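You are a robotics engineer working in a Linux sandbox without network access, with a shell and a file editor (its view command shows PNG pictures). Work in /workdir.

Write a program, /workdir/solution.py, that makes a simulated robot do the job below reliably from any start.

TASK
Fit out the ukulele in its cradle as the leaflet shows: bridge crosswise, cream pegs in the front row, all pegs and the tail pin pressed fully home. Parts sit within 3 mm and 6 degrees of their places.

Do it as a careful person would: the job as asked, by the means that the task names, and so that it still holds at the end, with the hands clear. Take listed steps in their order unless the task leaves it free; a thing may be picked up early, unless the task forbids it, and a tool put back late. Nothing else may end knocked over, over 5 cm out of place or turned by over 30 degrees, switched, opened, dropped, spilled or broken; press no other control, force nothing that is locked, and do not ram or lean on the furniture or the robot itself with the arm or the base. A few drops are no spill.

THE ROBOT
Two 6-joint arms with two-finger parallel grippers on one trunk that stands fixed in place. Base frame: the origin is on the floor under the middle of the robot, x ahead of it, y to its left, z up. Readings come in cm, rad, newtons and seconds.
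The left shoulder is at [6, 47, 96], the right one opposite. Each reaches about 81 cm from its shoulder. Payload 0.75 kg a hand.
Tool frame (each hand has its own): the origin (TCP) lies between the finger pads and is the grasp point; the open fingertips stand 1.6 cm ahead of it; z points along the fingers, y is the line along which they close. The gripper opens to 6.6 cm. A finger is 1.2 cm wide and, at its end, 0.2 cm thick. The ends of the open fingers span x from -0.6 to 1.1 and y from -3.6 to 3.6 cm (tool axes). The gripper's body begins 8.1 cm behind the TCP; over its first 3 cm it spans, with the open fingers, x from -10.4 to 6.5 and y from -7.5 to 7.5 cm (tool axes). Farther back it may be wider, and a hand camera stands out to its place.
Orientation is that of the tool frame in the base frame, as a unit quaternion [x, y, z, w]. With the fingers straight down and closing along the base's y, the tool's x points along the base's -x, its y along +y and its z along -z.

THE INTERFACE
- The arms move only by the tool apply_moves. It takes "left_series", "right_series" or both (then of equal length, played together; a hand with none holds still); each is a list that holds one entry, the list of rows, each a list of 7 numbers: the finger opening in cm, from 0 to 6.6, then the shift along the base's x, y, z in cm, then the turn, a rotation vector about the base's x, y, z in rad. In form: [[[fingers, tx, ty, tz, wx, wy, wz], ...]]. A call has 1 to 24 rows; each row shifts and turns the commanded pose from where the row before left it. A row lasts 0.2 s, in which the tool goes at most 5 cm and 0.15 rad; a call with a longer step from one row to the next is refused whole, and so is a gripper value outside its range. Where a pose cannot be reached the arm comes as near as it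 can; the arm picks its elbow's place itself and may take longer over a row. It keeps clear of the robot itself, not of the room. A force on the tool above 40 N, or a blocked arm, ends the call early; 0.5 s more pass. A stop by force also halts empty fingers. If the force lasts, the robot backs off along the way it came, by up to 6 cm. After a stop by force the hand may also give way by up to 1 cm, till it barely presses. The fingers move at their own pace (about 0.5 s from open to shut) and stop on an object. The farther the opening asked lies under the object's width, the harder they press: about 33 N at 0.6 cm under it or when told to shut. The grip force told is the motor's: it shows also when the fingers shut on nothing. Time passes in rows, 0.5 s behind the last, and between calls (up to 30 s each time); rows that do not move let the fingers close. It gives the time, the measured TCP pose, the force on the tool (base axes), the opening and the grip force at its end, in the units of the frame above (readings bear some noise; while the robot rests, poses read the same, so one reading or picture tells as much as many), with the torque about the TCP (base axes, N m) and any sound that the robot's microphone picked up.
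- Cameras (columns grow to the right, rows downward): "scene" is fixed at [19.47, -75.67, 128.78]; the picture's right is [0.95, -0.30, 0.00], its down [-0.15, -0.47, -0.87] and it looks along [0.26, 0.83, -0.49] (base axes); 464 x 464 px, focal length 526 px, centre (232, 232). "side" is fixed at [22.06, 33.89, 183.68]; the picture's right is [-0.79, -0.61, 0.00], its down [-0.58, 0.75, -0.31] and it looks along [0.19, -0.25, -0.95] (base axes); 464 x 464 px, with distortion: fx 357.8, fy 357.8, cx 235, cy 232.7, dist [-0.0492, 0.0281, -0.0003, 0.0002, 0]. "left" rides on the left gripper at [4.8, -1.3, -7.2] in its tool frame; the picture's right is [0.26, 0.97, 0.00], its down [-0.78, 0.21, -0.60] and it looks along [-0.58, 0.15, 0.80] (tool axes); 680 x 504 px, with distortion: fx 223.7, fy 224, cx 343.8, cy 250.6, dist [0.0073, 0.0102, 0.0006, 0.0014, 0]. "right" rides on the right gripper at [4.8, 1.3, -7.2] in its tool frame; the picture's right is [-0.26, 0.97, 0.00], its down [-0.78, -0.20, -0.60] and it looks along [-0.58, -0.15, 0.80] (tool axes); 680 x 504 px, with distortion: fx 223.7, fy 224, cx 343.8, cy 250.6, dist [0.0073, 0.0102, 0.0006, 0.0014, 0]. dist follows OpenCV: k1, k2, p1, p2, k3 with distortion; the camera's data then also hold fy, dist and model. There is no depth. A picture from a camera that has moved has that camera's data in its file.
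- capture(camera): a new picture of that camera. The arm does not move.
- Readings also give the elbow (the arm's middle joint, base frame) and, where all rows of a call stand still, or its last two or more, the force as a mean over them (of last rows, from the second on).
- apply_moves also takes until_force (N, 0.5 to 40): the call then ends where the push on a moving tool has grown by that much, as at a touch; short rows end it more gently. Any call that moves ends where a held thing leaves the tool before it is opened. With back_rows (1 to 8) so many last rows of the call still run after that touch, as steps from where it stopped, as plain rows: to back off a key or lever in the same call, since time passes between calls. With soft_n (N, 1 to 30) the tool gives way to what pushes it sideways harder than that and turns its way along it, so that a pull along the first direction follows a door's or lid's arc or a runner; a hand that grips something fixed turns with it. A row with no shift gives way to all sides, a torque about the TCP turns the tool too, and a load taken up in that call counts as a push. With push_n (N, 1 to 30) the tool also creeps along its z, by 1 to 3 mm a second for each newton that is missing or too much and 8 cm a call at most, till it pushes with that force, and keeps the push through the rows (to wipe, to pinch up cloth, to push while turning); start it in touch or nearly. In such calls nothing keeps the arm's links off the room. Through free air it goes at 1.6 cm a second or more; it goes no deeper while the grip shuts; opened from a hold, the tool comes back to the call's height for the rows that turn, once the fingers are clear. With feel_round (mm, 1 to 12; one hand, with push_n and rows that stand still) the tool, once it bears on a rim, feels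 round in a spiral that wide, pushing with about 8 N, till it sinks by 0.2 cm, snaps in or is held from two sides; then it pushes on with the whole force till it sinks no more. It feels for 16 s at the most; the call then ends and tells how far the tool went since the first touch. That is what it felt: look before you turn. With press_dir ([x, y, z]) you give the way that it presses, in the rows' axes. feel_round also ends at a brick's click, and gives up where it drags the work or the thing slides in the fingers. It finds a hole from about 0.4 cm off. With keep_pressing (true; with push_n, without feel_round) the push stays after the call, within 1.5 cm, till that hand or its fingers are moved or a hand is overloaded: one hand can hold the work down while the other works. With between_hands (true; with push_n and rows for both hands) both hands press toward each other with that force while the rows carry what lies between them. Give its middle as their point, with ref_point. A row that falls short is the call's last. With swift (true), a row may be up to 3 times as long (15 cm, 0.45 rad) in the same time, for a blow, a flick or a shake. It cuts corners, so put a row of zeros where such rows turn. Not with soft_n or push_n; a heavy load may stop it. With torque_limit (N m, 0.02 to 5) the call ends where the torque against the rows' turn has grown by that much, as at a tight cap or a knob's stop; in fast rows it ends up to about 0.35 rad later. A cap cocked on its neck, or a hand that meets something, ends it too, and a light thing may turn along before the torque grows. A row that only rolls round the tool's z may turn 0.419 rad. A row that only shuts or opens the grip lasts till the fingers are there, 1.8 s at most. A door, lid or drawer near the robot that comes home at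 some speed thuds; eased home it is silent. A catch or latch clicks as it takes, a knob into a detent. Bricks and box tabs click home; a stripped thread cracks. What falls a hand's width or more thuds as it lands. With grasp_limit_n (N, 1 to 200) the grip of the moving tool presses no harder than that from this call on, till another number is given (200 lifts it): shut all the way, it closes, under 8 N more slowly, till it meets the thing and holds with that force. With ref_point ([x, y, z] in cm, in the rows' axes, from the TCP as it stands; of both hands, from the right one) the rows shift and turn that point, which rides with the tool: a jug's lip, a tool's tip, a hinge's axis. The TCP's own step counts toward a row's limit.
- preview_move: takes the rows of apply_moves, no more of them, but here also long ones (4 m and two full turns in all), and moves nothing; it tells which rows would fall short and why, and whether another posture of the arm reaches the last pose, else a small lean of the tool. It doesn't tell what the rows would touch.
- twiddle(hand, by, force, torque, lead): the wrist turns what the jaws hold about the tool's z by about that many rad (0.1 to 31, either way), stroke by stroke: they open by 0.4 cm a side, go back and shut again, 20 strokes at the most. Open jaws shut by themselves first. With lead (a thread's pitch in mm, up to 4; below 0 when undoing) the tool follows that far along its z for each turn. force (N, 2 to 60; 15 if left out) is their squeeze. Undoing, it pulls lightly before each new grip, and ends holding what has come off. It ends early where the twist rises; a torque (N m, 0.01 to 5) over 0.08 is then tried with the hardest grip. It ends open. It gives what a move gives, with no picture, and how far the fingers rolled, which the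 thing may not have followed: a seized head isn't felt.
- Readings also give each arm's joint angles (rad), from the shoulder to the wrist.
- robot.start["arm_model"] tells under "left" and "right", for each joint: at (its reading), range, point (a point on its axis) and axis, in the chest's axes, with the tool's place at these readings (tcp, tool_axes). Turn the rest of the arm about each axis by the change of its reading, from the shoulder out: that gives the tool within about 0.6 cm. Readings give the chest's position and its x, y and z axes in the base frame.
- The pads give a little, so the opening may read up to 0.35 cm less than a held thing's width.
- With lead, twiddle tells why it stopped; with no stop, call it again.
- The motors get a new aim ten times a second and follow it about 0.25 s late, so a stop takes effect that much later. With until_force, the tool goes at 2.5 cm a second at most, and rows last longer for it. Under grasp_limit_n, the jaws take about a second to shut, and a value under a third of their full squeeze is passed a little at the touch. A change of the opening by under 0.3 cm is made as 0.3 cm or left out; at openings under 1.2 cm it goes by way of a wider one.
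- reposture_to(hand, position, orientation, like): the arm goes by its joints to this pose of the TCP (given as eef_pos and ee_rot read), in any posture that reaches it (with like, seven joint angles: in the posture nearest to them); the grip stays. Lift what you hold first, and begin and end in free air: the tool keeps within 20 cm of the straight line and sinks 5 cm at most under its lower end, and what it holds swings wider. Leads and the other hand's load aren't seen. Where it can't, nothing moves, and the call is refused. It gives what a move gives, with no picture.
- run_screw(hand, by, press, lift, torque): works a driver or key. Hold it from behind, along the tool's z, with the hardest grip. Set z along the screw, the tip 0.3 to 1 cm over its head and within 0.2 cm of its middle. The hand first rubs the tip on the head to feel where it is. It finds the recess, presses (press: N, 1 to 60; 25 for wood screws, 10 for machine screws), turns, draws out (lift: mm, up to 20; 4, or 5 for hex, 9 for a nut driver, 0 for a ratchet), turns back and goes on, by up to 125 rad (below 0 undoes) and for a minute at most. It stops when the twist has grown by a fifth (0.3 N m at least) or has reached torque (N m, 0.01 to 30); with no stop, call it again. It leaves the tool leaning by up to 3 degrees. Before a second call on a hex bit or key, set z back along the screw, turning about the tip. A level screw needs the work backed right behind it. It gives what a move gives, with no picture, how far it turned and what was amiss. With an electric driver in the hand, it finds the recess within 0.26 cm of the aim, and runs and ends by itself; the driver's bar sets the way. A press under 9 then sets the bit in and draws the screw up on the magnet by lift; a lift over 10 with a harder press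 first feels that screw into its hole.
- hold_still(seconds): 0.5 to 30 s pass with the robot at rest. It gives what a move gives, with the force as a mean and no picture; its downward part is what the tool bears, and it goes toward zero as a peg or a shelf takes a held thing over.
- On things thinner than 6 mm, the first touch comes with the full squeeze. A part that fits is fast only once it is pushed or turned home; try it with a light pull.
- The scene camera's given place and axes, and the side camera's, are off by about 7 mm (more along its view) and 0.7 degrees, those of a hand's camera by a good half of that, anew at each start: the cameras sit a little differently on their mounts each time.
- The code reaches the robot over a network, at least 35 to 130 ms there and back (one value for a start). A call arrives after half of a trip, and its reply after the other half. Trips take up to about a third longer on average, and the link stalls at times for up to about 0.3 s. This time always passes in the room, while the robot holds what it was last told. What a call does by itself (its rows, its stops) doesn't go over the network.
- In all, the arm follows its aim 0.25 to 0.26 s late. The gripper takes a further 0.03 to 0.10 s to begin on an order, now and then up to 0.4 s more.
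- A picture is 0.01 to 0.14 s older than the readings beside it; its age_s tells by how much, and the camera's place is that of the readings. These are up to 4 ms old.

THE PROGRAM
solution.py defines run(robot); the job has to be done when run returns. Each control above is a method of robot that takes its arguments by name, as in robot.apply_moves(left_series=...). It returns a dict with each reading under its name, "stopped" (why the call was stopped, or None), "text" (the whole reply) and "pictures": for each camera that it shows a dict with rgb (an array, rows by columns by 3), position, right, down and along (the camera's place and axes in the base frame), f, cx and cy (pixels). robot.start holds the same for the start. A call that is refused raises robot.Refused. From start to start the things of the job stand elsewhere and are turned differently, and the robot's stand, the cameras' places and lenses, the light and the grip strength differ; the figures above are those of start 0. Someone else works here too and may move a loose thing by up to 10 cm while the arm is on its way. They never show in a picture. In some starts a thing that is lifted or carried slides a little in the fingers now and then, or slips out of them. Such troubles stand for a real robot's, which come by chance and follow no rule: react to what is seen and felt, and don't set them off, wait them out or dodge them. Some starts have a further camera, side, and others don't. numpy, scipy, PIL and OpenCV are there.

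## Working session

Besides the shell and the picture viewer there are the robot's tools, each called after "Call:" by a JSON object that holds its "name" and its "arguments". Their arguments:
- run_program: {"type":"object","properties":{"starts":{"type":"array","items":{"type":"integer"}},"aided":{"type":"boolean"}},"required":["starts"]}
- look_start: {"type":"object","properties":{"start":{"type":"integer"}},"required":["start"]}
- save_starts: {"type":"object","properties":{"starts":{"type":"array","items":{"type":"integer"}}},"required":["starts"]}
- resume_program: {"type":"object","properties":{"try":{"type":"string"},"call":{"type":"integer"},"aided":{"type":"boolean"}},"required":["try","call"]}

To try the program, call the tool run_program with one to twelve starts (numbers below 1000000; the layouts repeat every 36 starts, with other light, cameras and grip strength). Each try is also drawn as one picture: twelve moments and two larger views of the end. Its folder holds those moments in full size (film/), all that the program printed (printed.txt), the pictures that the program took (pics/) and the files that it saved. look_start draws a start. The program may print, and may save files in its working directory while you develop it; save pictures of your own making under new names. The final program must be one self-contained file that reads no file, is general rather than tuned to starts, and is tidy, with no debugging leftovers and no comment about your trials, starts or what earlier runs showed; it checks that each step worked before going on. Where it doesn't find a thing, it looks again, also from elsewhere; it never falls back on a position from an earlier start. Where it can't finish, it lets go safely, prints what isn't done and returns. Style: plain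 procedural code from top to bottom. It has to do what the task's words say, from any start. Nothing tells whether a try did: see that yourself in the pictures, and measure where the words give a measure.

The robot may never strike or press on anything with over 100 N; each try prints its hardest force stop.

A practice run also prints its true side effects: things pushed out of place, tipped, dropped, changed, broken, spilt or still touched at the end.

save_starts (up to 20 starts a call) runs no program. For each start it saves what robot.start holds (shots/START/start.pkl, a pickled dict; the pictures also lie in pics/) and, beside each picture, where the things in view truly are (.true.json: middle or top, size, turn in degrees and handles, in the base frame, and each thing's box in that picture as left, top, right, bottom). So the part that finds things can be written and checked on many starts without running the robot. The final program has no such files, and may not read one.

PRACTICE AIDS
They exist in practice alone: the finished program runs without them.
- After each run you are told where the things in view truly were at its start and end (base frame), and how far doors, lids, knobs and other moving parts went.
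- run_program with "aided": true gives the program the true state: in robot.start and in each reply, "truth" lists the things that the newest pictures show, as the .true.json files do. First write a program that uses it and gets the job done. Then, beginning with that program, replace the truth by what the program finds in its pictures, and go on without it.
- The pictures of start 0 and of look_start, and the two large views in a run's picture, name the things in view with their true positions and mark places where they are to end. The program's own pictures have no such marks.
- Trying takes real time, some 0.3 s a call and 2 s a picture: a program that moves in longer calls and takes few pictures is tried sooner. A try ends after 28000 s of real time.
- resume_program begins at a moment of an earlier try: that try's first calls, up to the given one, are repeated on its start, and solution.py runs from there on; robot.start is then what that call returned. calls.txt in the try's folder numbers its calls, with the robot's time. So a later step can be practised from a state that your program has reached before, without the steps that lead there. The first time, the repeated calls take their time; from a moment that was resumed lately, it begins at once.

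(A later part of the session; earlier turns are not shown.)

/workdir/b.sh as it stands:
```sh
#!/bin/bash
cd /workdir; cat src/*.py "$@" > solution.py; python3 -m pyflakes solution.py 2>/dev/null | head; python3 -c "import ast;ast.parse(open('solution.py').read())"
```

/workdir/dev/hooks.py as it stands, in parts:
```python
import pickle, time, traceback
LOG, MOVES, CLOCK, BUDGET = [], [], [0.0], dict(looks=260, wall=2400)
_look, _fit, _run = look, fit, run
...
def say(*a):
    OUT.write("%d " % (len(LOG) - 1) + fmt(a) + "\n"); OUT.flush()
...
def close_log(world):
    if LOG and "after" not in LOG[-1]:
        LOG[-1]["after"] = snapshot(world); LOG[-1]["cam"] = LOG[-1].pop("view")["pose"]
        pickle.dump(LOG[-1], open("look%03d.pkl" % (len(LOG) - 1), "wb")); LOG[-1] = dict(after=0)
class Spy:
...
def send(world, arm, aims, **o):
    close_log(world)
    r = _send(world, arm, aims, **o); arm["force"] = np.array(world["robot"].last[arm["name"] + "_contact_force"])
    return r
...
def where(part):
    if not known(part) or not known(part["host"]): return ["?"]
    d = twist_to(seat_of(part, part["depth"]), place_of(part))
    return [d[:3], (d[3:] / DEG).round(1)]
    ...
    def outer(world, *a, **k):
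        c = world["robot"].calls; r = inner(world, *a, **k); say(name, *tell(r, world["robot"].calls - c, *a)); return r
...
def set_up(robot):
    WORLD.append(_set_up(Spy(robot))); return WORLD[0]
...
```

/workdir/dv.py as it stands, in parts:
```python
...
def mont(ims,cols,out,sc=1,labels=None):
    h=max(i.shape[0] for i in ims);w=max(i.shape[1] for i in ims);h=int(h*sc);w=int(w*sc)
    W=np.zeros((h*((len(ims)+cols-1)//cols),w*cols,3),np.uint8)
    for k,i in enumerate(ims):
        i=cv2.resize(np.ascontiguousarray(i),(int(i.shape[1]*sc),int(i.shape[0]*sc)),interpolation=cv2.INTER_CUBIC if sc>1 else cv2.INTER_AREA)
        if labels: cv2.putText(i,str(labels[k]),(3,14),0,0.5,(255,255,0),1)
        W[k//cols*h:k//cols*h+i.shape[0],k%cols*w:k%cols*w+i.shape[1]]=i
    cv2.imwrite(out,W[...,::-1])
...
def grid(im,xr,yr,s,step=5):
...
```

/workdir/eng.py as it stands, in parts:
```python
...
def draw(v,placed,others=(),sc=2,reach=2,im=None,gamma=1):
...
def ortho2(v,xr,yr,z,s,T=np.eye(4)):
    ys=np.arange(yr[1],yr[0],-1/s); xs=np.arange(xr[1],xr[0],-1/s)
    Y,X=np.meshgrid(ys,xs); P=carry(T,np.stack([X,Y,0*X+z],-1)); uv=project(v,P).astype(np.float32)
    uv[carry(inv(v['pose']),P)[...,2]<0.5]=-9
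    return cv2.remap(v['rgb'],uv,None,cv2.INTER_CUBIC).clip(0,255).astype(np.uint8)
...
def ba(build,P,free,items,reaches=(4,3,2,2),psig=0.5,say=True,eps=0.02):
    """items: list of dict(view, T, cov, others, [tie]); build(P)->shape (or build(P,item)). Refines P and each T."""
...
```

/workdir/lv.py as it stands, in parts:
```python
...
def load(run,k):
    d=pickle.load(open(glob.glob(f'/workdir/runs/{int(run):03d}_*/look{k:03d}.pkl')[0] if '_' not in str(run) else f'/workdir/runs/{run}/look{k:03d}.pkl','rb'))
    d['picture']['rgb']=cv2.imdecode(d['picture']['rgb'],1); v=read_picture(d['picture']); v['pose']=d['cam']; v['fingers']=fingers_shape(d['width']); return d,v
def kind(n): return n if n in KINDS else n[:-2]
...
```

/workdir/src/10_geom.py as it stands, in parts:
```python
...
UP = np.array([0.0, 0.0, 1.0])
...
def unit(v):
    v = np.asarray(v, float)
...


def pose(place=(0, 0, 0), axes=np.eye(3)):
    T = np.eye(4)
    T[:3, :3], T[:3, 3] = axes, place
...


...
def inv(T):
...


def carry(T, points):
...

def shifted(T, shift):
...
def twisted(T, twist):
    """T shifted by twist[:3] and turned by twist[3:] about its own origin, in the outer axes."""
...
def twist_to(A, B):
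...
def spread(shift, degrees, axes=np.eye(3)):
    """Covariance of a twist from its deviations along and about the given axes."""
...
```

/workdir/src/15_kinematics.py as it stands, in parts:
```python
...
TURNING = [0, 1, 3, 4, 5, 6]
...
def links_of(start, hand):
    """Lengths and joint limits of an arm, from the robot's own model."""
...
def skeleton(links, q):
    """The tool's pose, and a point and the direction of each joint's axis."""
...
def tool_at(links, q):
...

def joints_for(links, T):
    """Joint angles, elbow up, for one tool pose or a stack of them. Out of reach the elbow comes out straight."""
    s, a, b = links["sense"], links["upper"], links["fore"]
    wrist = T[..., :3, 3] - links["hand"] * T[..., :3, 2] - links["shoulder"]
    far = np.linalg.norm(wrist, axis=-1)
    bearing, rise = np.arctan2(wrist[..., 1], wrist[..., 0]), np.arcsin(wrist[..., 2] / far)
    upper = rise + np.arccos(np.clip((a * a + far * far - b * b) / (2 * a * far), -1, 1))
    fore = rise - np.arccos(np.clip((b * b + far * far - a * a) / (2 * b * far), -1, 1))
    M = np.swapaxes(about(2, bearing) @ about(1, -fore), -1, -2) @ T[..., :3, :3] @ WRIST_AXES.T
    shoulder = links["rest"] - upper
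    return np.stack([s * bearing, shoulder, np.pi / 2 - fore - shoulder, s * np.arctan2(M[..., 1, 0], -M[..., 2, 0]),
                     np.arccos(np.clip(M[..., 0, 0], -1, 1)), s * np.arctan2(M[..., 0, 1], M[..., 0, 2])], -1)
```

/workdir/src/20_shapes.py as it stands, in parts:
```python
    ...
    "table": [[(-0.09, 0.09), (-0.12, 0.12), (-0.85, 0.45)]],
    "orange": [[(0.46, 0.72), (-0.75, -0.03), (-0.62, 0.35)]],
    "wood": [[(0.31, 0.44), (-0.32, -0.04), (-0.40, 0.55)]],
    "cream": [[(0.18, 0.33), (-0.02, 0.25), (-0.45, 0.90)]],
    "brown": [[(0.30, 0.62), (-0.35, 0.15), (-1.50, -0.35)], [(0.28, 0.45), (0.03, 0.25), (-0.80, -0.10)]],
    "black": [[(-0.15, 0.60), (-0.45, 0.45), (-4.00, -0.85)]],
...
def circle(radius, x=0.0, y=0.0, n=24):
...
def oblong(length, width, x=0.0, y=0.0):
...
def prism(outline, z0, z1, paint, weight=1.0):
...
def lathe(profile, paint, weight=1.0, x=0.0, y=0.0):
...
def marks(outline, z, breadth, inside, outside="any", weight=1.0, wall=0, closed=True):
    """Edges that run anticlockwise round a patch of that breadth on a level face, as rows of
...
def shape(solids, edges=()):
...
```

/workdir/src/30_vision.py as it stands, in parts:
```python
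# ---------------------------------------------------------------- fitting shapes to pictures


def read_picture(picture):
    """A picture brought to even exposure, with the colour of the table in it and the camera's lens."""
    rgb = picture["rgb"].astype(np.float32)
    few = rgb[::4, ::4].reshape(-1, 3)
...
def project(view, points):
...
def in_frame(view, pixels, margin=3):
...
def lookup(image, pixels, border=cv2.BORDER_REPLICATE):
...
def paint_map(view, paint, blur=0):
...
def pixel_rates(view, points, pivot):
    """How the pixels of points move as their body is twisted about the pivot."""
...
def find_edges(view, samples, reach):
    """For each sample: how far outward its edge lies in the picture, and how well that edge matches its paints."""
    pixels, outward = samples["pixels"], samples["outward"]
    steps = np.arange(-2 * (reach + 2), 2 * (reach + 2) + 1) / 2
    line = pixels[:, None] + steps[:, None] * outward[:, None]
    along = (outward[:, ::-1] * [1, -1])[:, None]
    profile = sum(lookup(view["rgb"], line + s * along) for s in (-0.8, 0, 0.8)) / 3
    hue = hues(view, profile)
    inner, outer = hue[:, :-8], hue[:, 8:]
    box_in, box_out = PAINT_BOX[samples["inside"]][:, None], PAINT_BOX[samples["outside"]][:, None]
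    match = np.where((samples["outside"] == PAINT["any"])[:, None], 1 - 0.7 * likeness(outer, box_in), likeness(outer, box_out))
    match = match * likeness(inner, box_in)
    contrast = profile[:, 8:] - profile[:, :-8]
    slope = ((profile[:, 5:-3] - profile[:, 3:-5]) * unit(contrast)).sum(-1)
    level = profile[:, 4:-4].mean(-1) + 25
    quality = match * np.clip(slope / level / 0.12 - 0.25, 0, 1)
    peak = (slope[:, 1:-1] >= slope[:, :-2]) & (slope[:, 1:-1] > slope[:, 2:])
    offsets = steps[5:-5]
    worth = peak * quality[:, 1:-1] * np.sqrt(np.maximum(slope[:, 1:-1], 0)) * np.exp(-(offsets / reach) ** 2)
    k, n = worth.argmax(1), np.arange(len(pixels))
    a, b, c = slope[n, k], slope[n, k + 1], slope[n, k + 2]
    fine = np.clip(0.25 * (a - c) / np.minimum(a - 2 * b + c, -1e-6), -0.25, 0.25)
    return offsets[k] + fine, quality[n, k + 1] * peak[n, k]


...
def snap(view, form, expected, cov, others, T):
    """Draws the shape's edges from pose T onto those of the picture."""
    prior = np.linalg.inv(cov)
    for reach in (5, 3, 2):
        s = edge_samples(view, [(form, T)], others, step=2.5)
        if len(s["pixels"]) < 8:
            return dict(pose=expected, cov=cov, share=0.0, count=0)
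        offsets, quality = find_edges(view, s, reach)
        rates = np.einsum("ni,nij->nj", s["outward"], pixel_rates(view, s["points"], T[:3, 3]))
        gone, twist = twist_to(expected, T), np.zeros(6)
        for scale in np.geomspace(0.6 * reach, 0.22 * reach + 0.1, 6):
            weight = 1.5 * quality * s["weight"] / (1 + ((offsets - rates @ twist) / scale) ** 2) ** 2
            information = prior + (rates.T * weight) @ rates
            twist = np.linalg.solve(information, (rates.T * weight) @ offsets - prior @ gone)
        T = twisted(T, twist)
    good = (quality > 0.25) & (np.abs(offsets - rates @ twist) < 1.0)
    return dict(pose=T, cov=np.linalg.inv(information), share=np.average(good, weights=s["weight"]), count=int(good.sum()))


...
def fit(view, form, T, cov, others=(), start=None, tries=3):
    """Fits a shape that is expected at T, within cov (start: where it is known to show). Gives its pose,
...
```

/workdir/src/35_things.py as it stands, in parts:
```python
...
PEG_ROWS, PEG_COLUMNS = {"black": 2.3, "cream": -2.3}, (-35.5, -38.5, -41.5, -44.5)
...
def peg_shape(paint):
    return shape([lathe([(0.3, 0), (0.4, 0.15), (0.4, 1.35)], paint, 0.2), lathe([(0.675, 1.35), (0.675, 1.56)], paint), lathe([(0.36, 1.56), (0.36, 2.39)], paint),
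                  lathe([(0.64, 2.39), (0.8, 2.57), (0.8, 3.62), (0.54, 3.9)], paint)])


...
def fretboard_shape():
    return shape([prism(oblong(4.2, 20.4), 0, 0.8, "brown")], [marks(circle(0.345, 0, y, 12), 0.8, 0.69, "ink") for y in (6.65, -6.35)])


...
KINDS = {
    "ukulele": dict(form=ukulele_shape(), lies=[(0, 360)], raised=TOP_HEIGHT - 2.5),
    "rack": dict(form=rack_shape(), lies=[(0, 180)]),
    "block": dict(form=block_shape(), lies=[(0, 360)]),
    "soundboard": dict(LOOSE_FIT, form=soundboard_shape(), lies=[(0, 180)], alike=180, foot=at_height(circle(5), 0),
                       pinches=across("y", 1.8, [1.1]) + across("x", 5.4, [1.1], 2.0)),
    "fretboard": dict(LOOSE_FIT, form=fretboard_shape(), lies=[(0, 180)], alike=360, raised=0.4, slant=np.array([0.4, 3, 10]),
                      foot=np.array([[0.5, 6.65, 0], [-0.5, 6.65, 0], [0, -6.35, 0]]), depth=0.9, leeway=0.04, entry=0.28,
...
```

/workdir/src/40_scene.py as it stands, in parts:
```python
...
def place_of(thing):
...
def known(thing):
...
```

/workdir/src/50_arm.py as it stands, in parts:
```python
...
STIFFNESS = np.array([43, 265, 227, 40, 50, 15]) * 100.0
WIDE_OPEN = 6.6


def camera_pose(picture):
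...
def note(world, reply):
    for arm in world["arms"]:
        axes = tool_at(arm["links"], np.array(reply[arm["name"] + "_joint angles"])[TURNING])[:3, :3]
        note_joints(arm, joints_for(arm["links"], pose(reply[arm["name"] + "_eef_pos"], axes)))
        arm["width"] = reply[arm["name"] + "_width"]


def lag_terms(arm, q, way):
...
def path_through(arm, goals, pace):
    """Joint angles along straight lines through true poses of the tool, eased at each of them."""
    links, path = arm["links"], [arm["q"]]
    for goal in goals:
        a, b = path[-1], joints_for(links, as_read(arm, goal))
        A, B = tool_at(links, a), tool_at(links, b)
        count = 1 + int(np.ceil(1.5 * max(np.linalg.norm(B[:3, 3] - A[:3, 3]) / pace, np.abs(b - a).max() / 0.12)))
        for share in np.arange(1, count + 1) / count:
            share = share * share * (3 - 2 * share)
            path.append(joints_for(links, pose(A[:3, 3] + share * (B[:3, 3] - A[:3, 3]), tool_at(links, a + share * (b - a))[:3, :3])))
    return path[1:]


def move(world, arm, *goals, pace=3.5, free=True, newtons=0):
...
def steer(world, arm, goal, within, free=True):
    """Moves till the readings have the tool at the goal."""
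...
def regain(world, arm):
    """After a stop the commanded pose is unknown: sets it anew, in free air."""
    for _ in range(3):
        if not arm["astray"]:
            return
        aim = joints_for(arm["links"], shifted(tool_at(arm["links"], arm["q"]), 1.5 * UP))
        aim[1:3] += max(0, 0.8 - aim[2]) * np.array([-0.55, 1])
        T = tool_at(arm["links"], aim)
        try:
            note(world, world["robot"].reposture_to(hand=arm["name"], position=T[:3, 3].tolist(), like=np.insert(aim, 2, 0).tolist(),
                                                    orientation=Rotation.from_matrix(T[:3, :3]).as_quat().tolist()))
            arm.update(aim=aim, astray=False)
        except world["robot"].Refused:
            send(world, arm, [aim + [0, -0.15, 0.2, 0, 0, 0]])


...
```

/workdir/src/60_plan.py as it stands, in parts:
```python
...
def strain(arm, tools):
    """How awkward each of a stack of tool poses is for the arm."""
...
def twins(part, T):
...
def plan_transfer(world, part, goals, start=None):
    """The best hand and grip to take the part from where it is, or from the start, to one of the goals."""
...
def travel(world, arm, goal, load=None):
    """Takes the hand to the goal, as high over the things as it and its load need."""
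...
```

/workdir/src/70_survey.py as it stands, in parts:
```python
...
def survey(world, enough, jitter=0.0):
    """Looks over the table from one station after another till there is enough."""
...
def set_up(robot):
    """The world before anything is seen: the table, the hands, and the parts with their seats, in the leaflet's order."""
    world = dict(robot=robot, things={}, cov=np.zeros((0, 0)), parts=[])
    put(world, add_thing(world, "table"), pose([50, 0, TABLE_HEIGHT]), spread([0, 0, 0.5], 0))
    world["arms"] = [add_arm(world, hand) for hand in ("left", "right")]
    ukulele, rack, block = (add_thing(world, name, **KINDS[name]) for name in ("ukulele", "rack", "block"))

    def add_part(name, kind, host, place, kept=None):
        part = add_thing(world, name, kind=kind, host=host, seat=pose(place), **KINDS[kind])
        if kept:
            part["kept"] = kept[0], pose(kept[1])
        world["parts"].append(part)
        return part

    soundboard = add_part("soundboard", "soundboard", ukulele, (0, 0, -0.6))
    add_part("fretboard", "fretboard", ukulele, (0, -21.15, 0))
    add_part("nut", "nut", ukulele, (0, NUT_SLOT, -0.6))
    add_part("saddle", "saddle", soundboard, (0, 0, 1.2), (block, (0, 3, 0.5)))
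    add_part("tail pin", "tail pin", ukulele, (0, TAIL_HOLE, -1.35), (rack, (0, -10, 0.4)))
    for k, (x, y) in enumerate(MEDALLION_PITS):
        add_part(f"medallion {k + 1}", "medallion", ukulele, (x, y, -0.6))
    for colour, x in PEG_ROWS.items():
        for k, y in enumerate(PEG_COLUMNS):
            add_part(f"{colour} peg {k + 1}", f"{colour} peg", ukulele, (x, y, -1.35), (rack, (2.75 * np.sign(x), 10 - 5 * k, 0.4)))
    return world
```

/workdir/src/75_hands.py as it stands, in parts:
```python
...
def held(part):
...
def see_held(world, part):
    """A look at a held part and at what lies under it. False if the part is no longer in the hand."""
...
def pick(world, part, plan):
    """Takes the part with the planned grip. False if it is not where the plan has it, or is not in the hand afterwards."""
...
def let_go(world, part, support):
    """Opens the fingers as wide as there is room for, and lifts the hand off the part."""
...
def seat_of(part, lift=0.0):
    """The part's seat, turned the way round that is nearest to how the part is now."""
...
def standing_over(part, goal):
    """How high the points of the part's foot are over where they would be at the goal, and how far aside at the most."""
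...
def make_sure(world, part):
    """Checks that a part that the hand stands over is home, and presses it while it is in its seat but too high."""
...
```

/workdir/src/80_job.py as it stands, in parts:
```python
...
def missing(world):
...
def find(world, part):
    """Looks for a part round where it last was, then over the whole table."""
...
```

View /workdir/v/a.png

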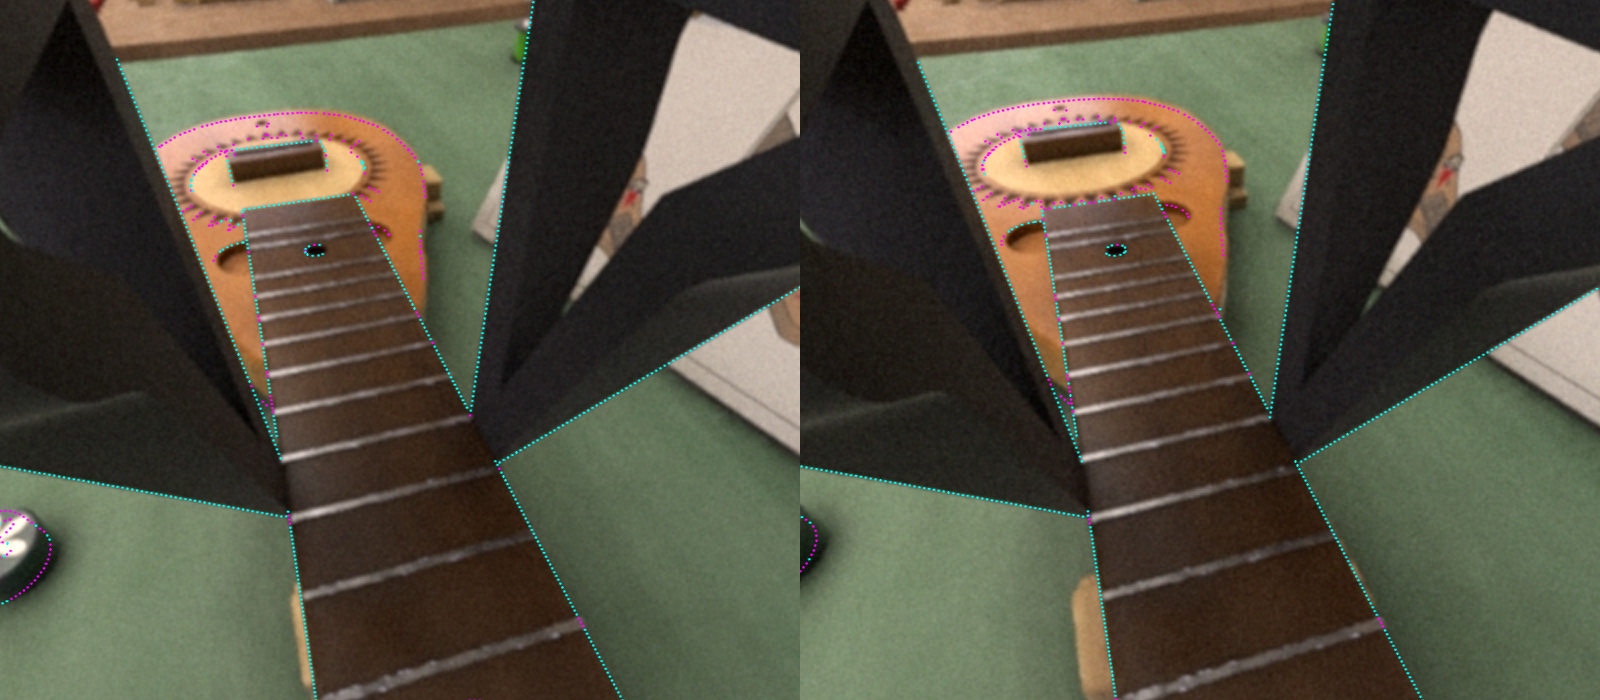

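```bash
cd /workdir && python3 - <<'E'
import re
def sub(f,a,b):
    s=open(f).read(); assert s.count(a)==1,(f,a,s.count(a)); open(f,'w').write(s.replace(a,b))
f='src/30_vision.py'
sub(f,'''    a, b, c = slope[n, k], slope[n, k + 1], slope[n, k + 2]
    fine = np.clip(0.25 * (a - c) / np.minimum(a - 2 * b + c, -1e-6), -0.25, 0.25)
    return offsets[k] + fine, quality[n, k + 1] * peak[n, k]
''','''    light = (profile[n[:, None], k[:, None] + np.arange(1, 10)] / 120) ** GAMMA
    rise = np.maximum(((light[:, 2:] - light[:, :-2]) * unit(light[:, -1] - light[:, 0])[:, None]).sum(-1), 1e-6) ** 3
    return offsets[k] + rise @ np.arange(-3, 4) / 2 / rise.sum(1), quality[n, k + 1] * peak[n, k]
''')
sub(f,'''# ---------------------------------------------------------------- fitting shapes to pictures

''','''# ---------------------------------------------------------------- fitting shapes to pictures

GAMMA = 2.2
BLOOM = 0.3

''')
sub(f,'''    """Draws the shape's edges from pose T onto those of the picture."""
    prior = np.linalg.inv(cov)
''','''    """Draws the shape's edges from pose T onto those of the picture, where all of them may lie outward by the bloom (pixels)."""
    prior = np.diag(np.full(7, BLOOM ** -2))
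    prior[:6, :6] = np.linalg.inv(cov)
''')
sub(f,'''        rates = np.einsum("ni,nij->nj", s["outward"], pixel_rates(view, s["points"], T[:3, 3]))
        gone, twist = twist_to(expected, T), np.zeros(6)
''','''        rates = np.c_[np.einsum("ni,nij->nj", s["outward"], pixel_rates(view, s["points"], T[:3, 3])), np.ones(len(offsets))]
        gone, twist = np.r_[twist_to(expected, T), 0], np.zeros(7)
''')
sub(f,"        T = twisted(T, twist)\n","        T = twisted(T, twist[:6])\n")
sub(f,"cov=np.linalg.inv(information), share","cov=np.linalg.inv(information)[:6, :6], share")
f='src/20_shapes.py'
sub(f,'''"orange": [[(0.46, 0.72), (-0.75, -0.03), (-0.62, 0.35)]],''','''"orange": [[(0.46, 0.72), (-0.75, -0.03), (-0.62, 0.35)], [(0.34, 0.50), (-0.03, 0.20), (-0.10, 0.70)]],''')
f='src/35_things.py'
sub(f,'''    return shape([prism(oblong(4.2, 20.4), 0, 0.8, "brown")], [marks(circle(0.345, 0, y, 12), 0.8, 0.69, "ink") for y in (6.65, -6.35)])
''','''    holes = [marks(circle(0.345, 0, y, 12), 0.8, 0.69, "any", "brown", 2) for y in (6.65, -6.35)]
    frets = [21.47 - 31.72 * 2 ** (-k / 12) for k in (1, *range(3, 13), 14, 15)]
    sides = [marks(np.array([[-1.9, y - side * 0.07], [1.9, y - side * 0.07]])[::-side], 0.82, 0.3, "brown", weight=0.3, closed=False)
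             for y in frets for side in (-1, 1)]
    return shape([prism(oblong(4.2, 20.4), 0, 0.8, "brown")], holes + sides)
''')
E
cat > t17.py <<'E'
from lv import *
ims=[]; F=KINDS['fretboard']['form']
for k in (4,16,17,19,20,21,22,23,60,96):
    d,v=load(14,k); A=d['after'][d['hand']]; T=d['after']['fretboard']; oth=[(v['fingers'],A)]
    t=time.time(); f=fit(v,F,T,spread(0.5,[2,8,3]),oth); 
    print(k,round(f['share'],2),f['count'],twist_to(T,f['pose'])*[1,1,1,57,57,57],np.sqrt(np.diag(f['cov']))*[1,1,1,57,57,57],round(time.time()-t,2))
    v2=dict(v); im=draw(v,[(F,f['pose'])],oth,sc=2); v2['rgb']=cv2.resize(im,None,fx=.5,fy=.5,interpolation=cv2.INTER_AREA).astype(np.float32)
    ims.append(grid(ortho2(v2,(-2.6,2.6),(-12,12),0.8,30,f['pose']),(-2.6,2.6),(-12,12),30))
mont(ims,2,'v/a.png',1)
for k in (23,24,33,45):
    d,v=load(14,k); A=d['after'][d['hand']]; U=d['after']['ukulele']
    f=fit(v,KINDS['ukulele']['form'],U,spread(0.4,1),[(v['fingers'],A),(F,d['after']['fretboard']),(KINDS['soundboard']['form'],d['after']['soundboard'])])
    print(k,round(f['share'],2),f['count'],twist_to(U,f['pose'])*[1,1,1,57,57,57])
E
python3 t17.py && echo ok
```

```text
4 0.92 708 [-0.008  0.031 -0.05  -0.909  1.004  0.219] [0.012 0.007 0.037 0.322 1.1   0.071] 0.14
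16 0.81 673 [-0.007  0.018  0.054 -0.173 -0.644 -0.033] [0.009 0.009 0.016 0.109 0.446 0.072] 0.19
17 0.53 666 [-0.04   1.044  0.15   2.794 -7.968  1.292] [0.01  0.012 0.014 0.127 0.438 0.098] 0.43
19 0.69 433 [-0.027  0.028 -0.096  0.517 -0.624 -0.019] [0.011 0.01  0.019 0.129 0.54  0.077] 0.39
20 0.8 715 [-0.006  0.011  0.054 -0.211 -0.901 -0.087] [0.009 0.009 0.017 0.115 0.465 0.076] 0.19
21 0.75 824 [-0.082 -0.456  0.124  0.778 -0.059  0.54 ] [0.007 0.007 0.01  0.069 0.333 0.055] 0.19
22 0.77 941 [-0.051 -0.275  0.106  0.511  0.481  0.24 ] [0.005 0.005 0.006 0.06  0.256 0.048] 0.19
23 0.85 995 [-0.026 -0.298  0.117  0.378  1.487  0.034] [0.004 0.006 0.008 0.055 0.309 0.033] 0.2
60 0.82 965 [-0.02  -0.296  0.092  0.195  1.515  0.034] [0.004 0.005 0.007 0.07  0.269 0.038] 0.2
96 0.85 673 [-0.069 -0.41   0.201  0.021  1.431 -0.37 ] [0.017 0.008 0.01  0.127 0.363 0.13 ] 0.22
23 0.45 100 [ 0.045  0.12   0.09   0.201 -0.493  0.654]
24 0.44 112 [ 0.059  0.129  0.087  0.204 -0.514  0.679]
33 0.4 115 [ 0.093  0.124  0.084  0.201 -0.458  0.668]
45 0.45 94 [ 0.132  0.147  0.143  0.221 -0.503  0.614]
ok
```

View /workdir/v/a.png

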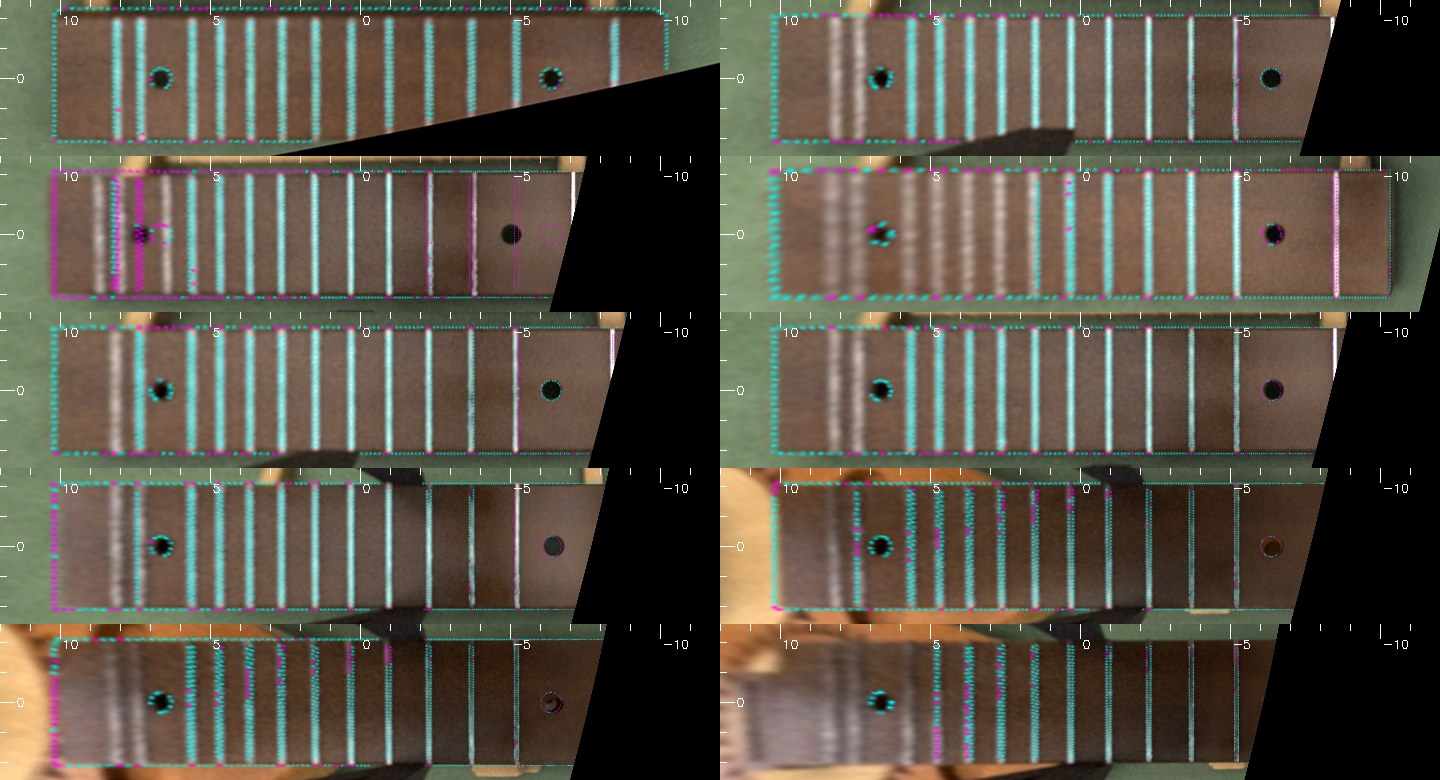

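```bash
cd /workdir && cat > t18.py <<'E'
from lv import *
F=KINDS['fretboard']['form']
for k in (4,16,19,21,22,23,96):
    d,v=load(14,k); A=d['after'][d['hand']]; T=d['after']['fretboard']
    f=fit(v,F,T,spread(0.5,[2,8,3]),[(v['fingers'],A)]); paint_map(v,0)
    P=carry(f['pose'],[[1,-9.3,.8],[1,-7,.8],[0,-3,.8],[0,0.9,.8],[0,9.2,.8]]); px=project(v,P); h=lookup(v['maps']['hue'],px[None])[0]
    print(k,' '.join(str(x.round(2)) for x,ok in zip(h,in_frame(v,px)) if ok))
for st in (0,):
    s=pickle.load(open(f'shots/{st}/start.pkl','rb')); L=links_of(s,'left'); print({k:np.round(x,2).tolist() for k,x in L.items()})
    for q2 in (0.2,0.3,0.36,0.45,0.6,0.8,0.95):
        T,P,_=skeleton(L,np.array([0,0.8,q2,0,1,0])); print(q2,np.linalg.norm(P[3]-P[0]).round(2),end='; ')
E
python3 t18.py
```

```text
4 [ 0.43  0.03 -0.53] [ 0.38  0.1  -0.4 ] [ 0.47 -0.09 -0.47] [ 0.45 -0.01 -0.44] [ 0.38  0.05 -0.32]
16 [ 0.34  0.12 -0.27] [ 0.39  0.07 -0.41] [ 0.34  0.11 -0.2 ] [ 0.37  0.09 -0.27]
19 [ 0.38 -0.04 -0.54] [ 0.33  0.08 -0.2 ] [ 0.37  0.02 -0.13] [ 0.39  0.05 -0.2 ] [ 0.36  0.06 -0.27]
21 [ 0.35  0.13 -0.28] [ 0.38  0.13 -0.39] [ 0.35  0.11 -0.23] [ 0.38  0.09 -0.3 ]
22 [ 0.31  0.14 -0.24] [ 0.38  0.08 -0.58] [ 0.33  0.14 -0.3 ] [ 0.32  0.18 -0.18]
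23 [ 0.44 -0.04 -0.86] [ 0.46 -0.12 -1.04] [ 0.46 -0.12 -0.83] [ 0.34  0.14 -0.29]
96 [ 0.46 -0.24 -1.21] [ 0.47 -0.11 -0.87] [ 0.27  0.24 -0.11]
{'shoulder': [6.01, 47.01, 96.0], 'upper': 30.58, 'rest': 1.37, 'fore': 30.01, 'hand': 19.97, 'sense': -1.0, 'limits': [[-3.05, 3.05], [-1.82, 1.22], [0.03, 3.11], [-3.05, 3.05], [-1.83, 2.2], [-3.05, 3.05]]}
0.2 60.59; 0.3 60.51; 0.36 60.38; 0.45 60.1; 0.6 59.35; 0.8 57.84; 0.95 56.33; 
```

```bash
cd /workdir && sed -i 's/\[(0.28, 0.45), (0.03, 0.25), (-0.80, -0.10)\]/[(0.28, 0.45), (0.00, 0.25), (-0.80, -0.08)]/' src/20_shapes.py && cat > t19.py <<'E'
from lv import *
for name,ks in (('cream peg 2',[710,711,712,713,716]),('black peg 1',[663,664,665,666]),('black peg 2',[671,672,673,674]),('black peg 3',[679,680,681,683]),('tail pin',[347,348,349,350]),('soundboard',[9,10,11,12])):
    for k in ks:
        d,v=load(14,k); A=d['after'][d['hand']]; T=d['after'][name]; F=KINDS[kind(name)]['form']
        oth=[(v['fingers'],A)]+[(KINDS['ukulele']['form'],d['after']['ukulele'])]
        f=fit(v,F,T,spread([0.5,0.03,0.5],[1,3,1],A[:3,:3]),oth); u=fit(v,KINDS['ukulele']['form'],d['after']['ukulele'],spread(0.3,1),[(v['fingers'],A),(F,T)])
        print(name,k,(inv(A)@T)[:3,3],(inv(A)@f['pose'])[:3,3],np.sqrt(f['cov'][2,2]).round(2),round(f['share'],2),'z',(inv(u['pose'])@f['pose'])[2,3].round(2),'uke',round(u['share'],2))
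E
python3 t19.py
```

```text
cream peg 2 710 [ 0.818 -0.014  4.419] [ 0.822 -0.007  4.3  ] 0.12 0.77 z 1.91 uke 0.68
cream peg 2 711 [ 0.85  -0.015  4.338] [ 0.832 -0.007  4.258] 0.12 0.79 z 0.6 uke 0.64
cream peg 2 712 [ 0.87  -0.023  4.294] [ 0.842 -0.021  4.245] 0.12 0.75 z 0.15 uke 0.62
cream peg 2 713 [ 0.882 -0.025  4.269] [ 0.838 -0.02   4.222] 0.11 0.76 z 0.72 uke 0.7
cream peg 2 716 [ 0.905 -0.027  4.198] [ 0.855 -0.022  4.205] 0.12 0.75 z 0.18 uke 0.63
black peg 1 663 [ 0.804 -0.031  4.228] [ 0.851 -0.024  4.171] 0.13 0.82 z 1.68 uke 0.88
black peg 1 664 [ 0.811 -0.031  4.238] [ 0.871 -0.03   4.195] 0.12 0.77 z 0.49 uke 0.85
black peg 1 665 [ 0.821 -0.027  4.241] [ 0.898 -0.02   4.167] 0.12 0.78 z -0.27 uke 0.88
black peg 1 666 [ 0.821 -0.018  4.238] [ 0.863 -0.     4.151] 0.12 0.78 z -1.35 uke 0.86
black peg 2 671 [0.831 0.014 4.304] [0.862 0.014 4.281] 0.12 0.84 z 1.59 uke 0.67
black peg 2 672 [0.83  0.014 4.312] [0.827 0.011 4.303] 0.13 0.79 z 0.41 uke 0.69
black peg 2 673 [0.82  0.018 4.314] [0.829 0.026 4.286] 0.13 0.79 z -0.28 uke 0.71
black peg 2 674 [0.808 0.019 4.317] [0.841 0.023 4.269] 0.14 0.72 z -1.36 uke 0.73
black peg 3 679 [0.715 0.026 4.351] [0.74  0.027 4.33 ] 0.13 0.79 z 1.52 uke 0.64
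black peg 3 680 [0.716 0.025 4.361] [0.777 0.029 4.31 ] 0.12 0.81 z 0.52 uke 0.66
black peg 3 681 [0.71  0.027 4.371] [0.698 0.024 4.369] 0.14 0.78 z -0.32 uke 0.66
black peg 3 683 [0.731 0.023 4.342] [0.796 0.026 4.214] 0.13 0.77 z -1.27 uke 0.63
tail pin 347 [1.013 0.003 3.589] [ 1.043 -0.004  3.489] 0.1 0.74 z 0.81 uke 0.75
tail pin 348 [ 1.03  -0.001  3.583] [ 1.073 -0.002  3.518] 0.1 0.76 z -0.34 uke 0.71
tail pin 349 [ 1.139 -0.033  3.465] [ 1.14  -0.034  3.464] 0.1 0.64 z -1.29 uke 0.7
tail pin 350 [ 1.139 -0.033  3.465] [ 1.23  -0.048  3.244] 0.1 0.4 z -1.14 uke 0.68
soundboard 9 [ 1.007 -0.011  2.511] [ 1.004 -0.012  2.497] 0.01 0.87 z 1.6 uke 0.96
soundboard 10 [ 1.009 -0.012  2.511] [ 1.005 -0.013  2.498] 0.01 0.87 z 0.72 uke 0.96
soundboard 11 [ 1.    -0.009  2.488] [ 0.997 -0.009  2.498] 0.01 0.83 z -0.12 uke 0.95
soundboard 12 [ 1.009 -0.005  2.492] [ 1.008 -0.004  2.49 ] 0.01 0.88 z 0.54 uke 0.95
```

```bash
cd /workdir && cat > t20.py <<'E'
from lv import *
def peg(P,it):
    paint=it['paint']
    return shape([lathe([(P['rt'], 0), (P['rs'], 0.15), (P['rs'], 1.35)], paint, 0.2), lathe([(P['rc'], 1.35), (P['rc'], P['zc'])], paint), lathe([(0.36, P['zc']), (0.36, P['z1'])], paint),
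                  lathe([(P['r1'], P['z1']), (P['rh'], P['z2']), (P['rh'], P['z3']), (P['r4'], 3.9)], paint)])
P=dict(rt=0.3,rs=0.4,rc=0.675,zc=1.56,z1=2.39,r1=0.64,rh=0.8,z2=2.57,z3=3.62,r4=0.54)
items=[]
for name,ks,z in (('cream peg 2',[710,711,712,713,716],4.39),('black peg 1',[663,664,665],4.16),('black peg 2',[671,672,673],4.28),('black peg 3',[679,680,681],4.33),('black peg 1',[667],0),('black peg 2',[675],0),('black peg 3',[684],0),('black peg 4',[696],0),('cream peg 2',[870],0)):
    for k in ks:
        d,v=load(14,k); A=d['after'][d['hand']]; T=d['after'][name]; L=inv(A)@T; cam=v['pose'][:3,3]; U=d['after']['ukulele']
        oth=[(v['fingers'],A),(KINDS['ukulele']['form'],U)]; ray=unit(T[:3,3]-cam)
        if z: T=shifted(T,ray*(z-L[2,3])/(ray@A[:3,2])); cov=spread([0.1,0.1,0.01],[1,2,1],A[:3,:3])
        else:
            U=fit(v,KINDS['ukulele']['form'],U,spread(0.1,0.5),[(v['fingers'],A),(KINDS['black peg']['form'],T)])['pose']
            s=(inv(U)@T)[:3,3]; T=U@pose([2.3*np.sign(s[0]),min(PEG_COLUMNS,key=lambda y:abs(y-s[1])),-1.35]); cov=spread([0.03,0.03,0.01],0.5); print(name,s)
        items.append(dict(view=v,T=T,cov=cov,others=oth,paint='cream' if 'cream' in name else 'ebony'))
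ba(peg,P,['rt','rs','rc','r1','rh','z2','z3','r4'],items,psig=0.05)
E
python3 t20.py
```

```text
black peg 1 [  2.287 -35.506  -1.38 ]
black peg 2 [  2.307 -38.49   -1.473]
black peg 3 [  2.313 -41.49   -1.438]
black peg 4 [  2.299 -44.492  -1.322]
cream peg 2 [ -2.475 -38.54   -1.106]
reach 4 mad 0.318 991
reach 3 mad 0.278 984
reach 2 mad 0.248 965
reach 2 mad 0.244 952
rt=0.289(0.041), rs=0.390(0.020), rc=0.680(0.004), r1=0.629(0.041), rh=0.797(0.007), z2=2.533(0.030), z3=3.614(0.018), r4=0.580(0.013)
```

```bash
cd /workdir && cat > ed.py <<'E'
def sub(f,a,b):
    f='/workdir/'+f; s=open(f).read(); assert s.count(a)==1,(f,a[:60],s.count(a)); open(f,'w').write(s.replace(a,b))
def cut(f,a,b,new=''):
    """replace from the start of a up to the start of b"""
    f='/workdir/'+f; s=open(f).read(); assert s.count(a)==1,(f,a,s.count(a)); i=s.index(a); j=s.index(b,i+1) if b else len(s); open(f,'w').write(s[:i]+new+s[j:])
E
python3 - <<'E'
import sys; sys.path.insert(0,'/workdir')
from ed import *
f='src/35_things.py'
sub(f,'(0.675, 1.35), (0.675, 1.56)','(0.68, 1.35), (0.68, 1.56)'); sub(f,'(0.8, 2.57), (0.8, 3.62), (0.54, 3.9)','(0.8, 2.54), (0.8, 3.62), (0.58, 3.9)')
sub(f,'raised=0.4, slant=np.array([0.4, 3, 10]),','raised=0.4, slant=np.array([0.4, 3, 10]), aside=[-4.5, 0, 0],')
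f='src/15_kinematics.py'
sub(f,'''def joints_for(''','''def within_reach(links, q, bend):
    """The joints inside their limits, the hand drawn in till the elbow has that bend at least."""
    q = q + max(0, bend - q[2]) * np.array([0, -0.5, 1, 0, -0.5, 0])
    return np.clip(q, links["limits"][:, 0] + 0.04, links["limits"][:, 1] - 0.04)


def joints_for(''')
f='src/50_arm.py'
sub(f,'''        axes = tool_at(arm["links"], np.array(reply[arm["name"] + "_joint angles"])[TURNING])[:3, :3]
''','''        axes = Rotation.from_quat(reply[arm["name"] + "_ee_rot"]).as_matrix()
''')
sub(f,'''        arm["width"] = reply[arm["name"] + "_width"]
''','''        arm["width"] = reply[arm["name"] + "_width"]
    world["heard"] += str(reply.get("heard"))
''')
sub(f,'''    return path[1:]
''','''    return [within_reach(links, q, LEAST_BEND) for q in path[1:]]
''')
sub(f,'''WIDE_OPEN = 6.6
''','''WIDE_OPEN = 6.6
LEAST_BEND = 0.4
''')
sub(f,'''        aim = joints_for(arm["links"], shifted(tool_at(arm["links"], arm["q"]), 1.5 * UP))
        aim[1:3] += max(0, 0.8 - aim[2]) * np.array([-0.55, 1])
''','''        aim = within_reach(arm["links"], joints_for(arm["links"], shifted(tool_at(arm["links"], arm["q"]), 1.5 * UP)), 0.6)
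''')
sub('src/70_survey.py','cov=np.zeros((0, 0)), parts=[])','cov=np.zeros((0, 0)), parts=[], heard="")')
sub('dev/hooks.py','looks=260, wall=2400','looks=300, wall=2400')
E
cat > dev/x4.py <<'E'


def line_up(world, part, offset=np.zeros(3)):
    arm = part["hand"]
    for _ in range(5):
        if not see_held(world, part):
            return False
        goal = shifted(seat_of(part, part["depth"] + 0.5), offset)
        heights, aside = standing_over(part, goal)
        if aside < 0.17 and np.abs(heights).max() < 0.3:
            break
        steer(world, arm, goal @ inv(part["local"]), 0.15)
    return True

def feel(world, part, push):
    arm = part["hand"]; close_log(world); t = CLOCK[0]
    r = world["robot"].apply_moves(**{arm["name"] + "_series": [[[0, 0, 0, 0, 0, 0, 0]] * 3]}, push_n=push, feel_round=4, press_dir=[0, 0, -1])
    note(world, r); arm.update(aim=arm["q"], astray=True); arm["force"] = np.array(r[arm["name"] + "_contact_force"])
    say("FEEL", CLOCK[0] - t, *where(part))

def wiggle(world, part):
    arm = part["hand"]; t = CLOCK[0]
    out = unit((arm["local"][:3, 3] - arm["links"]["shoulder"]) * [1, 1, 0]); T = tool_at(arm["links"], arm["aim"])
    k = np.arange(1, 23); s = np.minimum(k / 20, 1)
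    offs = np.outer(0.6 * np.sin(np.pi * s) ** 0.5 * np.sin(2 * np.pi * k / 5) * (k < 21), out) + np.outer(0.8 * np.sin(2 * np.pi * s), np.cross(UP, out))
    send(world, arm, [joints_for(arm["links"], shifted(T, o)) for o in np.nan_to_num(offs)])
    say("WIGGLE", CLOCK[0] - t, *where(part))

def lift_out(world, part):
    move(world, part["hand"], shifted(part["hand"]["local"], (0.8 - standing_over(part, seat_of(part, part["depth"]))[0].min()) * UP), pace=0.4, free=False)
    regain(world, part["hand"])

def _run(robot):
    world = set_up(robot); th = world["things"]; dice = np.random.default_rng(1)
    for arm in world["arms"]: regain(world, arm)
    survey(world, lambda arm, k: k >= 3 and (arm["name"] == "left" or not missing(world)))
    for name in ("soundboard", "fretboard", "nut", "saddle", "medallion 1", "cream peg 2"):
        part = th[name]
        for _ in range(3):
            if not known(part) and not find(world, part): break
            seats = twins(part, place_of(part["host"]) @ part["seat"] @ pose(0.2 * UP))
            plan = plan_transfer(world, part, seats)
            if plan["cost"] < 40 and pick(world, part, plan): break
        if not known(part) or not held(part): say("SKIP", name); continue
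        arm = part["hand"]
        tools = seats @ inv(part["local"]); goal = seats[strain(arm, tools).argmin()]; say("strain", strain(arm, tools).min(), plan["cost"])
        travel(world, arm, shifted(goal, (part["depth"] + 1.5) * UP + part.get("aside", 0)) @ inv(part["local"]), part)
        if "aside" in part: see_held(world, part); move(world, arm, shifted(goal, (part["depth"] + 1.0) * UP) @ inv(part["local"]), pace=1)
        trials = ["wiggle", "feel"] * 3 if "peg" not in name else ["wiggle", "wiggle", "feel"]
        for n, method in enumerate(trials):
            a = dice.uniform(0, 6.3); offset = 0.12 * np.array([np.cos(a), np.sin(a), 0])
            if not line_up(world, part, offset): break
            move(world, arm, shifted(seat_of(part, part["depth"] - 0.2), offset) @ inv(part["local"]), pace=0.3, free=False)
            say("DOWN", name, method, *where(part))
            if method == "feel": feel(world, part, 14 if "peg" in name else 6)
            else:
                wiggle(world, part)
                move(world, arm, shifted(arm["local"], -0.3 * UP), pace=0.3, free=False)
            if not see_held(world, part): break
            if n < len(trials) - 1: lift_out(world, part)
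        if held(part):
            let_go(world, part, part["host"]); regain(world, arm); part["done"] = make_sure(world, part)
E
./b.sh dev/hooks.py dev/x4.py
```

```text
(no output)
```

Call:
{"name": "run_program", "arguments": {"starts": [3,0]}}

```text
start 3: the program ran to its end; ended at 722 s after 369 calls; force stops 7, the hardest at 72 N; side effects: none; picture: runs/016_start3/film.png
truly, at the start (base frame, cm): round soundboard middle [55.8, 35.8, 74.9], turned 69.0 degrees; cream bone saddle middle [39.0, 28.5, 75.4], turned -90.0 degrees; black string nut middle [43.5, 18.9, 74.9], turned -2.0 degrees; dark fretboard middle [42.5, -8.1, 75.1], turned -83.0 degrees; shell medallion middle [35.0, 4.2, 74.7], turned -10.0 degrees; shell medallion middle [40.9, 11.4, 74.7], turned -102.0 degrees; cream tuning peg middle [37.0, -30.5, 76.3], turned -90.0 degrees; cream tuning peg middle [37.0, -35.5, 76.3], turned -90.0 degrees; cream tuning peg middle [37.0, -40.5, 76.3], turned -90.0 degrees; cream tuning peg middle [37.0, -45.5, 76.3], turned -90.0 degrees; black tuning peg middle [42.5, -30.5, 76.3], turned -90.0 degrees; black tuning peg middle [42.5, -35.5, 76.3], turned -90.0 degrees; black tuning peg middle [42.5, -40.5, 76.3], turned -90.0 degrees; black tuning peg middle [42.5, -45.5, 76.3], turned -90.0 degrees; brass tail pin middle [39.7, -50.5, 76.0], turned -90.0 degrees; ukulele body middle [56.0, -10.7, 76.9], turned -90.0 degrees
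truly, at the end (base frame, cm): round soundboard middle [56.2, 7.4, 78.1], turned 92.0 degrees; cream bone saddle middle [57.1, 10.5, 78.0], turned -53.0 degrees; black string nut middle [43.5, 18.9, 74.9], turned -2.0 degrees; dark fretboard middle [57.4, -14.4, 78.8], turned -86.0 degrees; shell medallion middle [35.0, 4.2, 74.7], turned -10.0 degrees; shell medallion middle [58.8, -1.1, 77.9], turned 156.0 degrees; cream tuning peg middle [37.0, -30.5, 76.3], turned -90.0 degrees; cream tuning peg middle [53.6, -31.1, 78.3], turned 149.0 degrees; cream tuning peg middle [37.0, -40.5, 76.3], turned -90.0 degrees; cream tuning peg middle [37.0, -45.5, 76.3], turned -90.0 degrees; black tuning peg middle [42.5, -30.5, 76.3], turned -90.0 degrees; black tuning peg middle [42.5, -35.5, 76.3], turned -90.0 degrees; black tuning peg middle [42.5, -40.5, 76.3], turned -90.0 degrees; black tuning peg middle [42.5, -45.5, 76.3], turned -90.0 degrees; brass tail pin middle [39.7, -50.5, 76.0], turned -90.0 degrees; ukulele body middle [56.0, -10.8, 76.9], turned -90.0 degrees
115 looks 369 calls 722 s; wall 926

start 0: the program ran to its end; ended at 673 s after 350 calls; force stops 6, the hardest at 40 N; side effects: none; picture: runs/016_start0/film.png
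truly, at the start (base frame, cm): round soundboard middle [57.1, 50.2, 74.9], turned 24.0 degrees; cream bone saddle middle [44.0, 43.5, 75.4], turned -90.0 degrees; black string nut middle [44.7, 30.6, 74.9], turned -119.0 degrees; dark fretboard middle [46.8, 6.0, 75.2], turned -92.0 degrees; shell medallion middle [38.5, 27.2, 74.7], turned 134.0 degrees; shell medallion middle [40.4, 20.6, 74.7], turned 155.0 degrees; cream tuning peg middle [42.0, -15.5, 76.3], turned -90.0 degrees; cream tuning peg middle [42.0, -20.5, 76.3], turned -90.0 degrees; cream tuning peg middle [42.0, -25.5, 76.3], turned -90.0 degrees; cream tuning peg middle [42.0, -30.5, 76.3], turned -90.0 degrees; black tuning peg middle [47.5, -15.5, 76.3], turned -90.0 degrees; black tuning peg middle [47.5, -20.5, 76.3], turned -90.0 degrees; black tuning peg middle [47.5, -25.5, 76.3], turned -90.0 degrees; black tuning peg middle [47.5, -30.5, 76.3], turned -90.0 degrees; brass tail pin middle [44.7, -35.5, 76.0], turned -90.0 degrees
truly, at the end (base frame, cm): round soundboard middle [61.1, 22.4, 78.2], turned 90.0 degrees; cream bone saddle middle [59.6, 25.1, 78.0], turned 90.0 degrees; black string nut middle [44.7, 30.6, 74.9], turned -119.0 degrees; dark fretboard middle [46.8, 6.0, 75.2], turned -92.0 degrees; shell medallion middle [63.8, 13.9, 78.2], turned 51.0 degrees; shell medallion middle [40.4, 20.6, 74.7], turned 155.0 degrees; cream tuning peg middle [42.0, -15.5, 76.3], turned -90.0 degrees; cream tuning peg middle [54.9, -14.1, 74.7], turned 75.0 degrees; cream tuning peg middle [42.0, -25.5, 76.3], turned -90.0 degrees; cream tuning peg middle [42.0, -30.5, 76.3], turned -90.0 degrees; black tuning peg middle [47.5, -15.5, 76.3], turned -90.0 degrees; black tuning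 peg middle [47.5, -20.5, 76.3], turned -90.0 degrees; black tuning peg middle [47.5, -25.5, 76.3], turned -90.0 degrees; black tuning peg middle [47.5, -30.5, 76.3], turned -90.0 degrees; brass tail pin middle [44.7, -35.5, 76.0], turned -90.0 degrees; ukulele body middle [61.0, 4.1, 77.4], turned -90.0 degrees
98 looks 350 calls 673 s; wall 835
```

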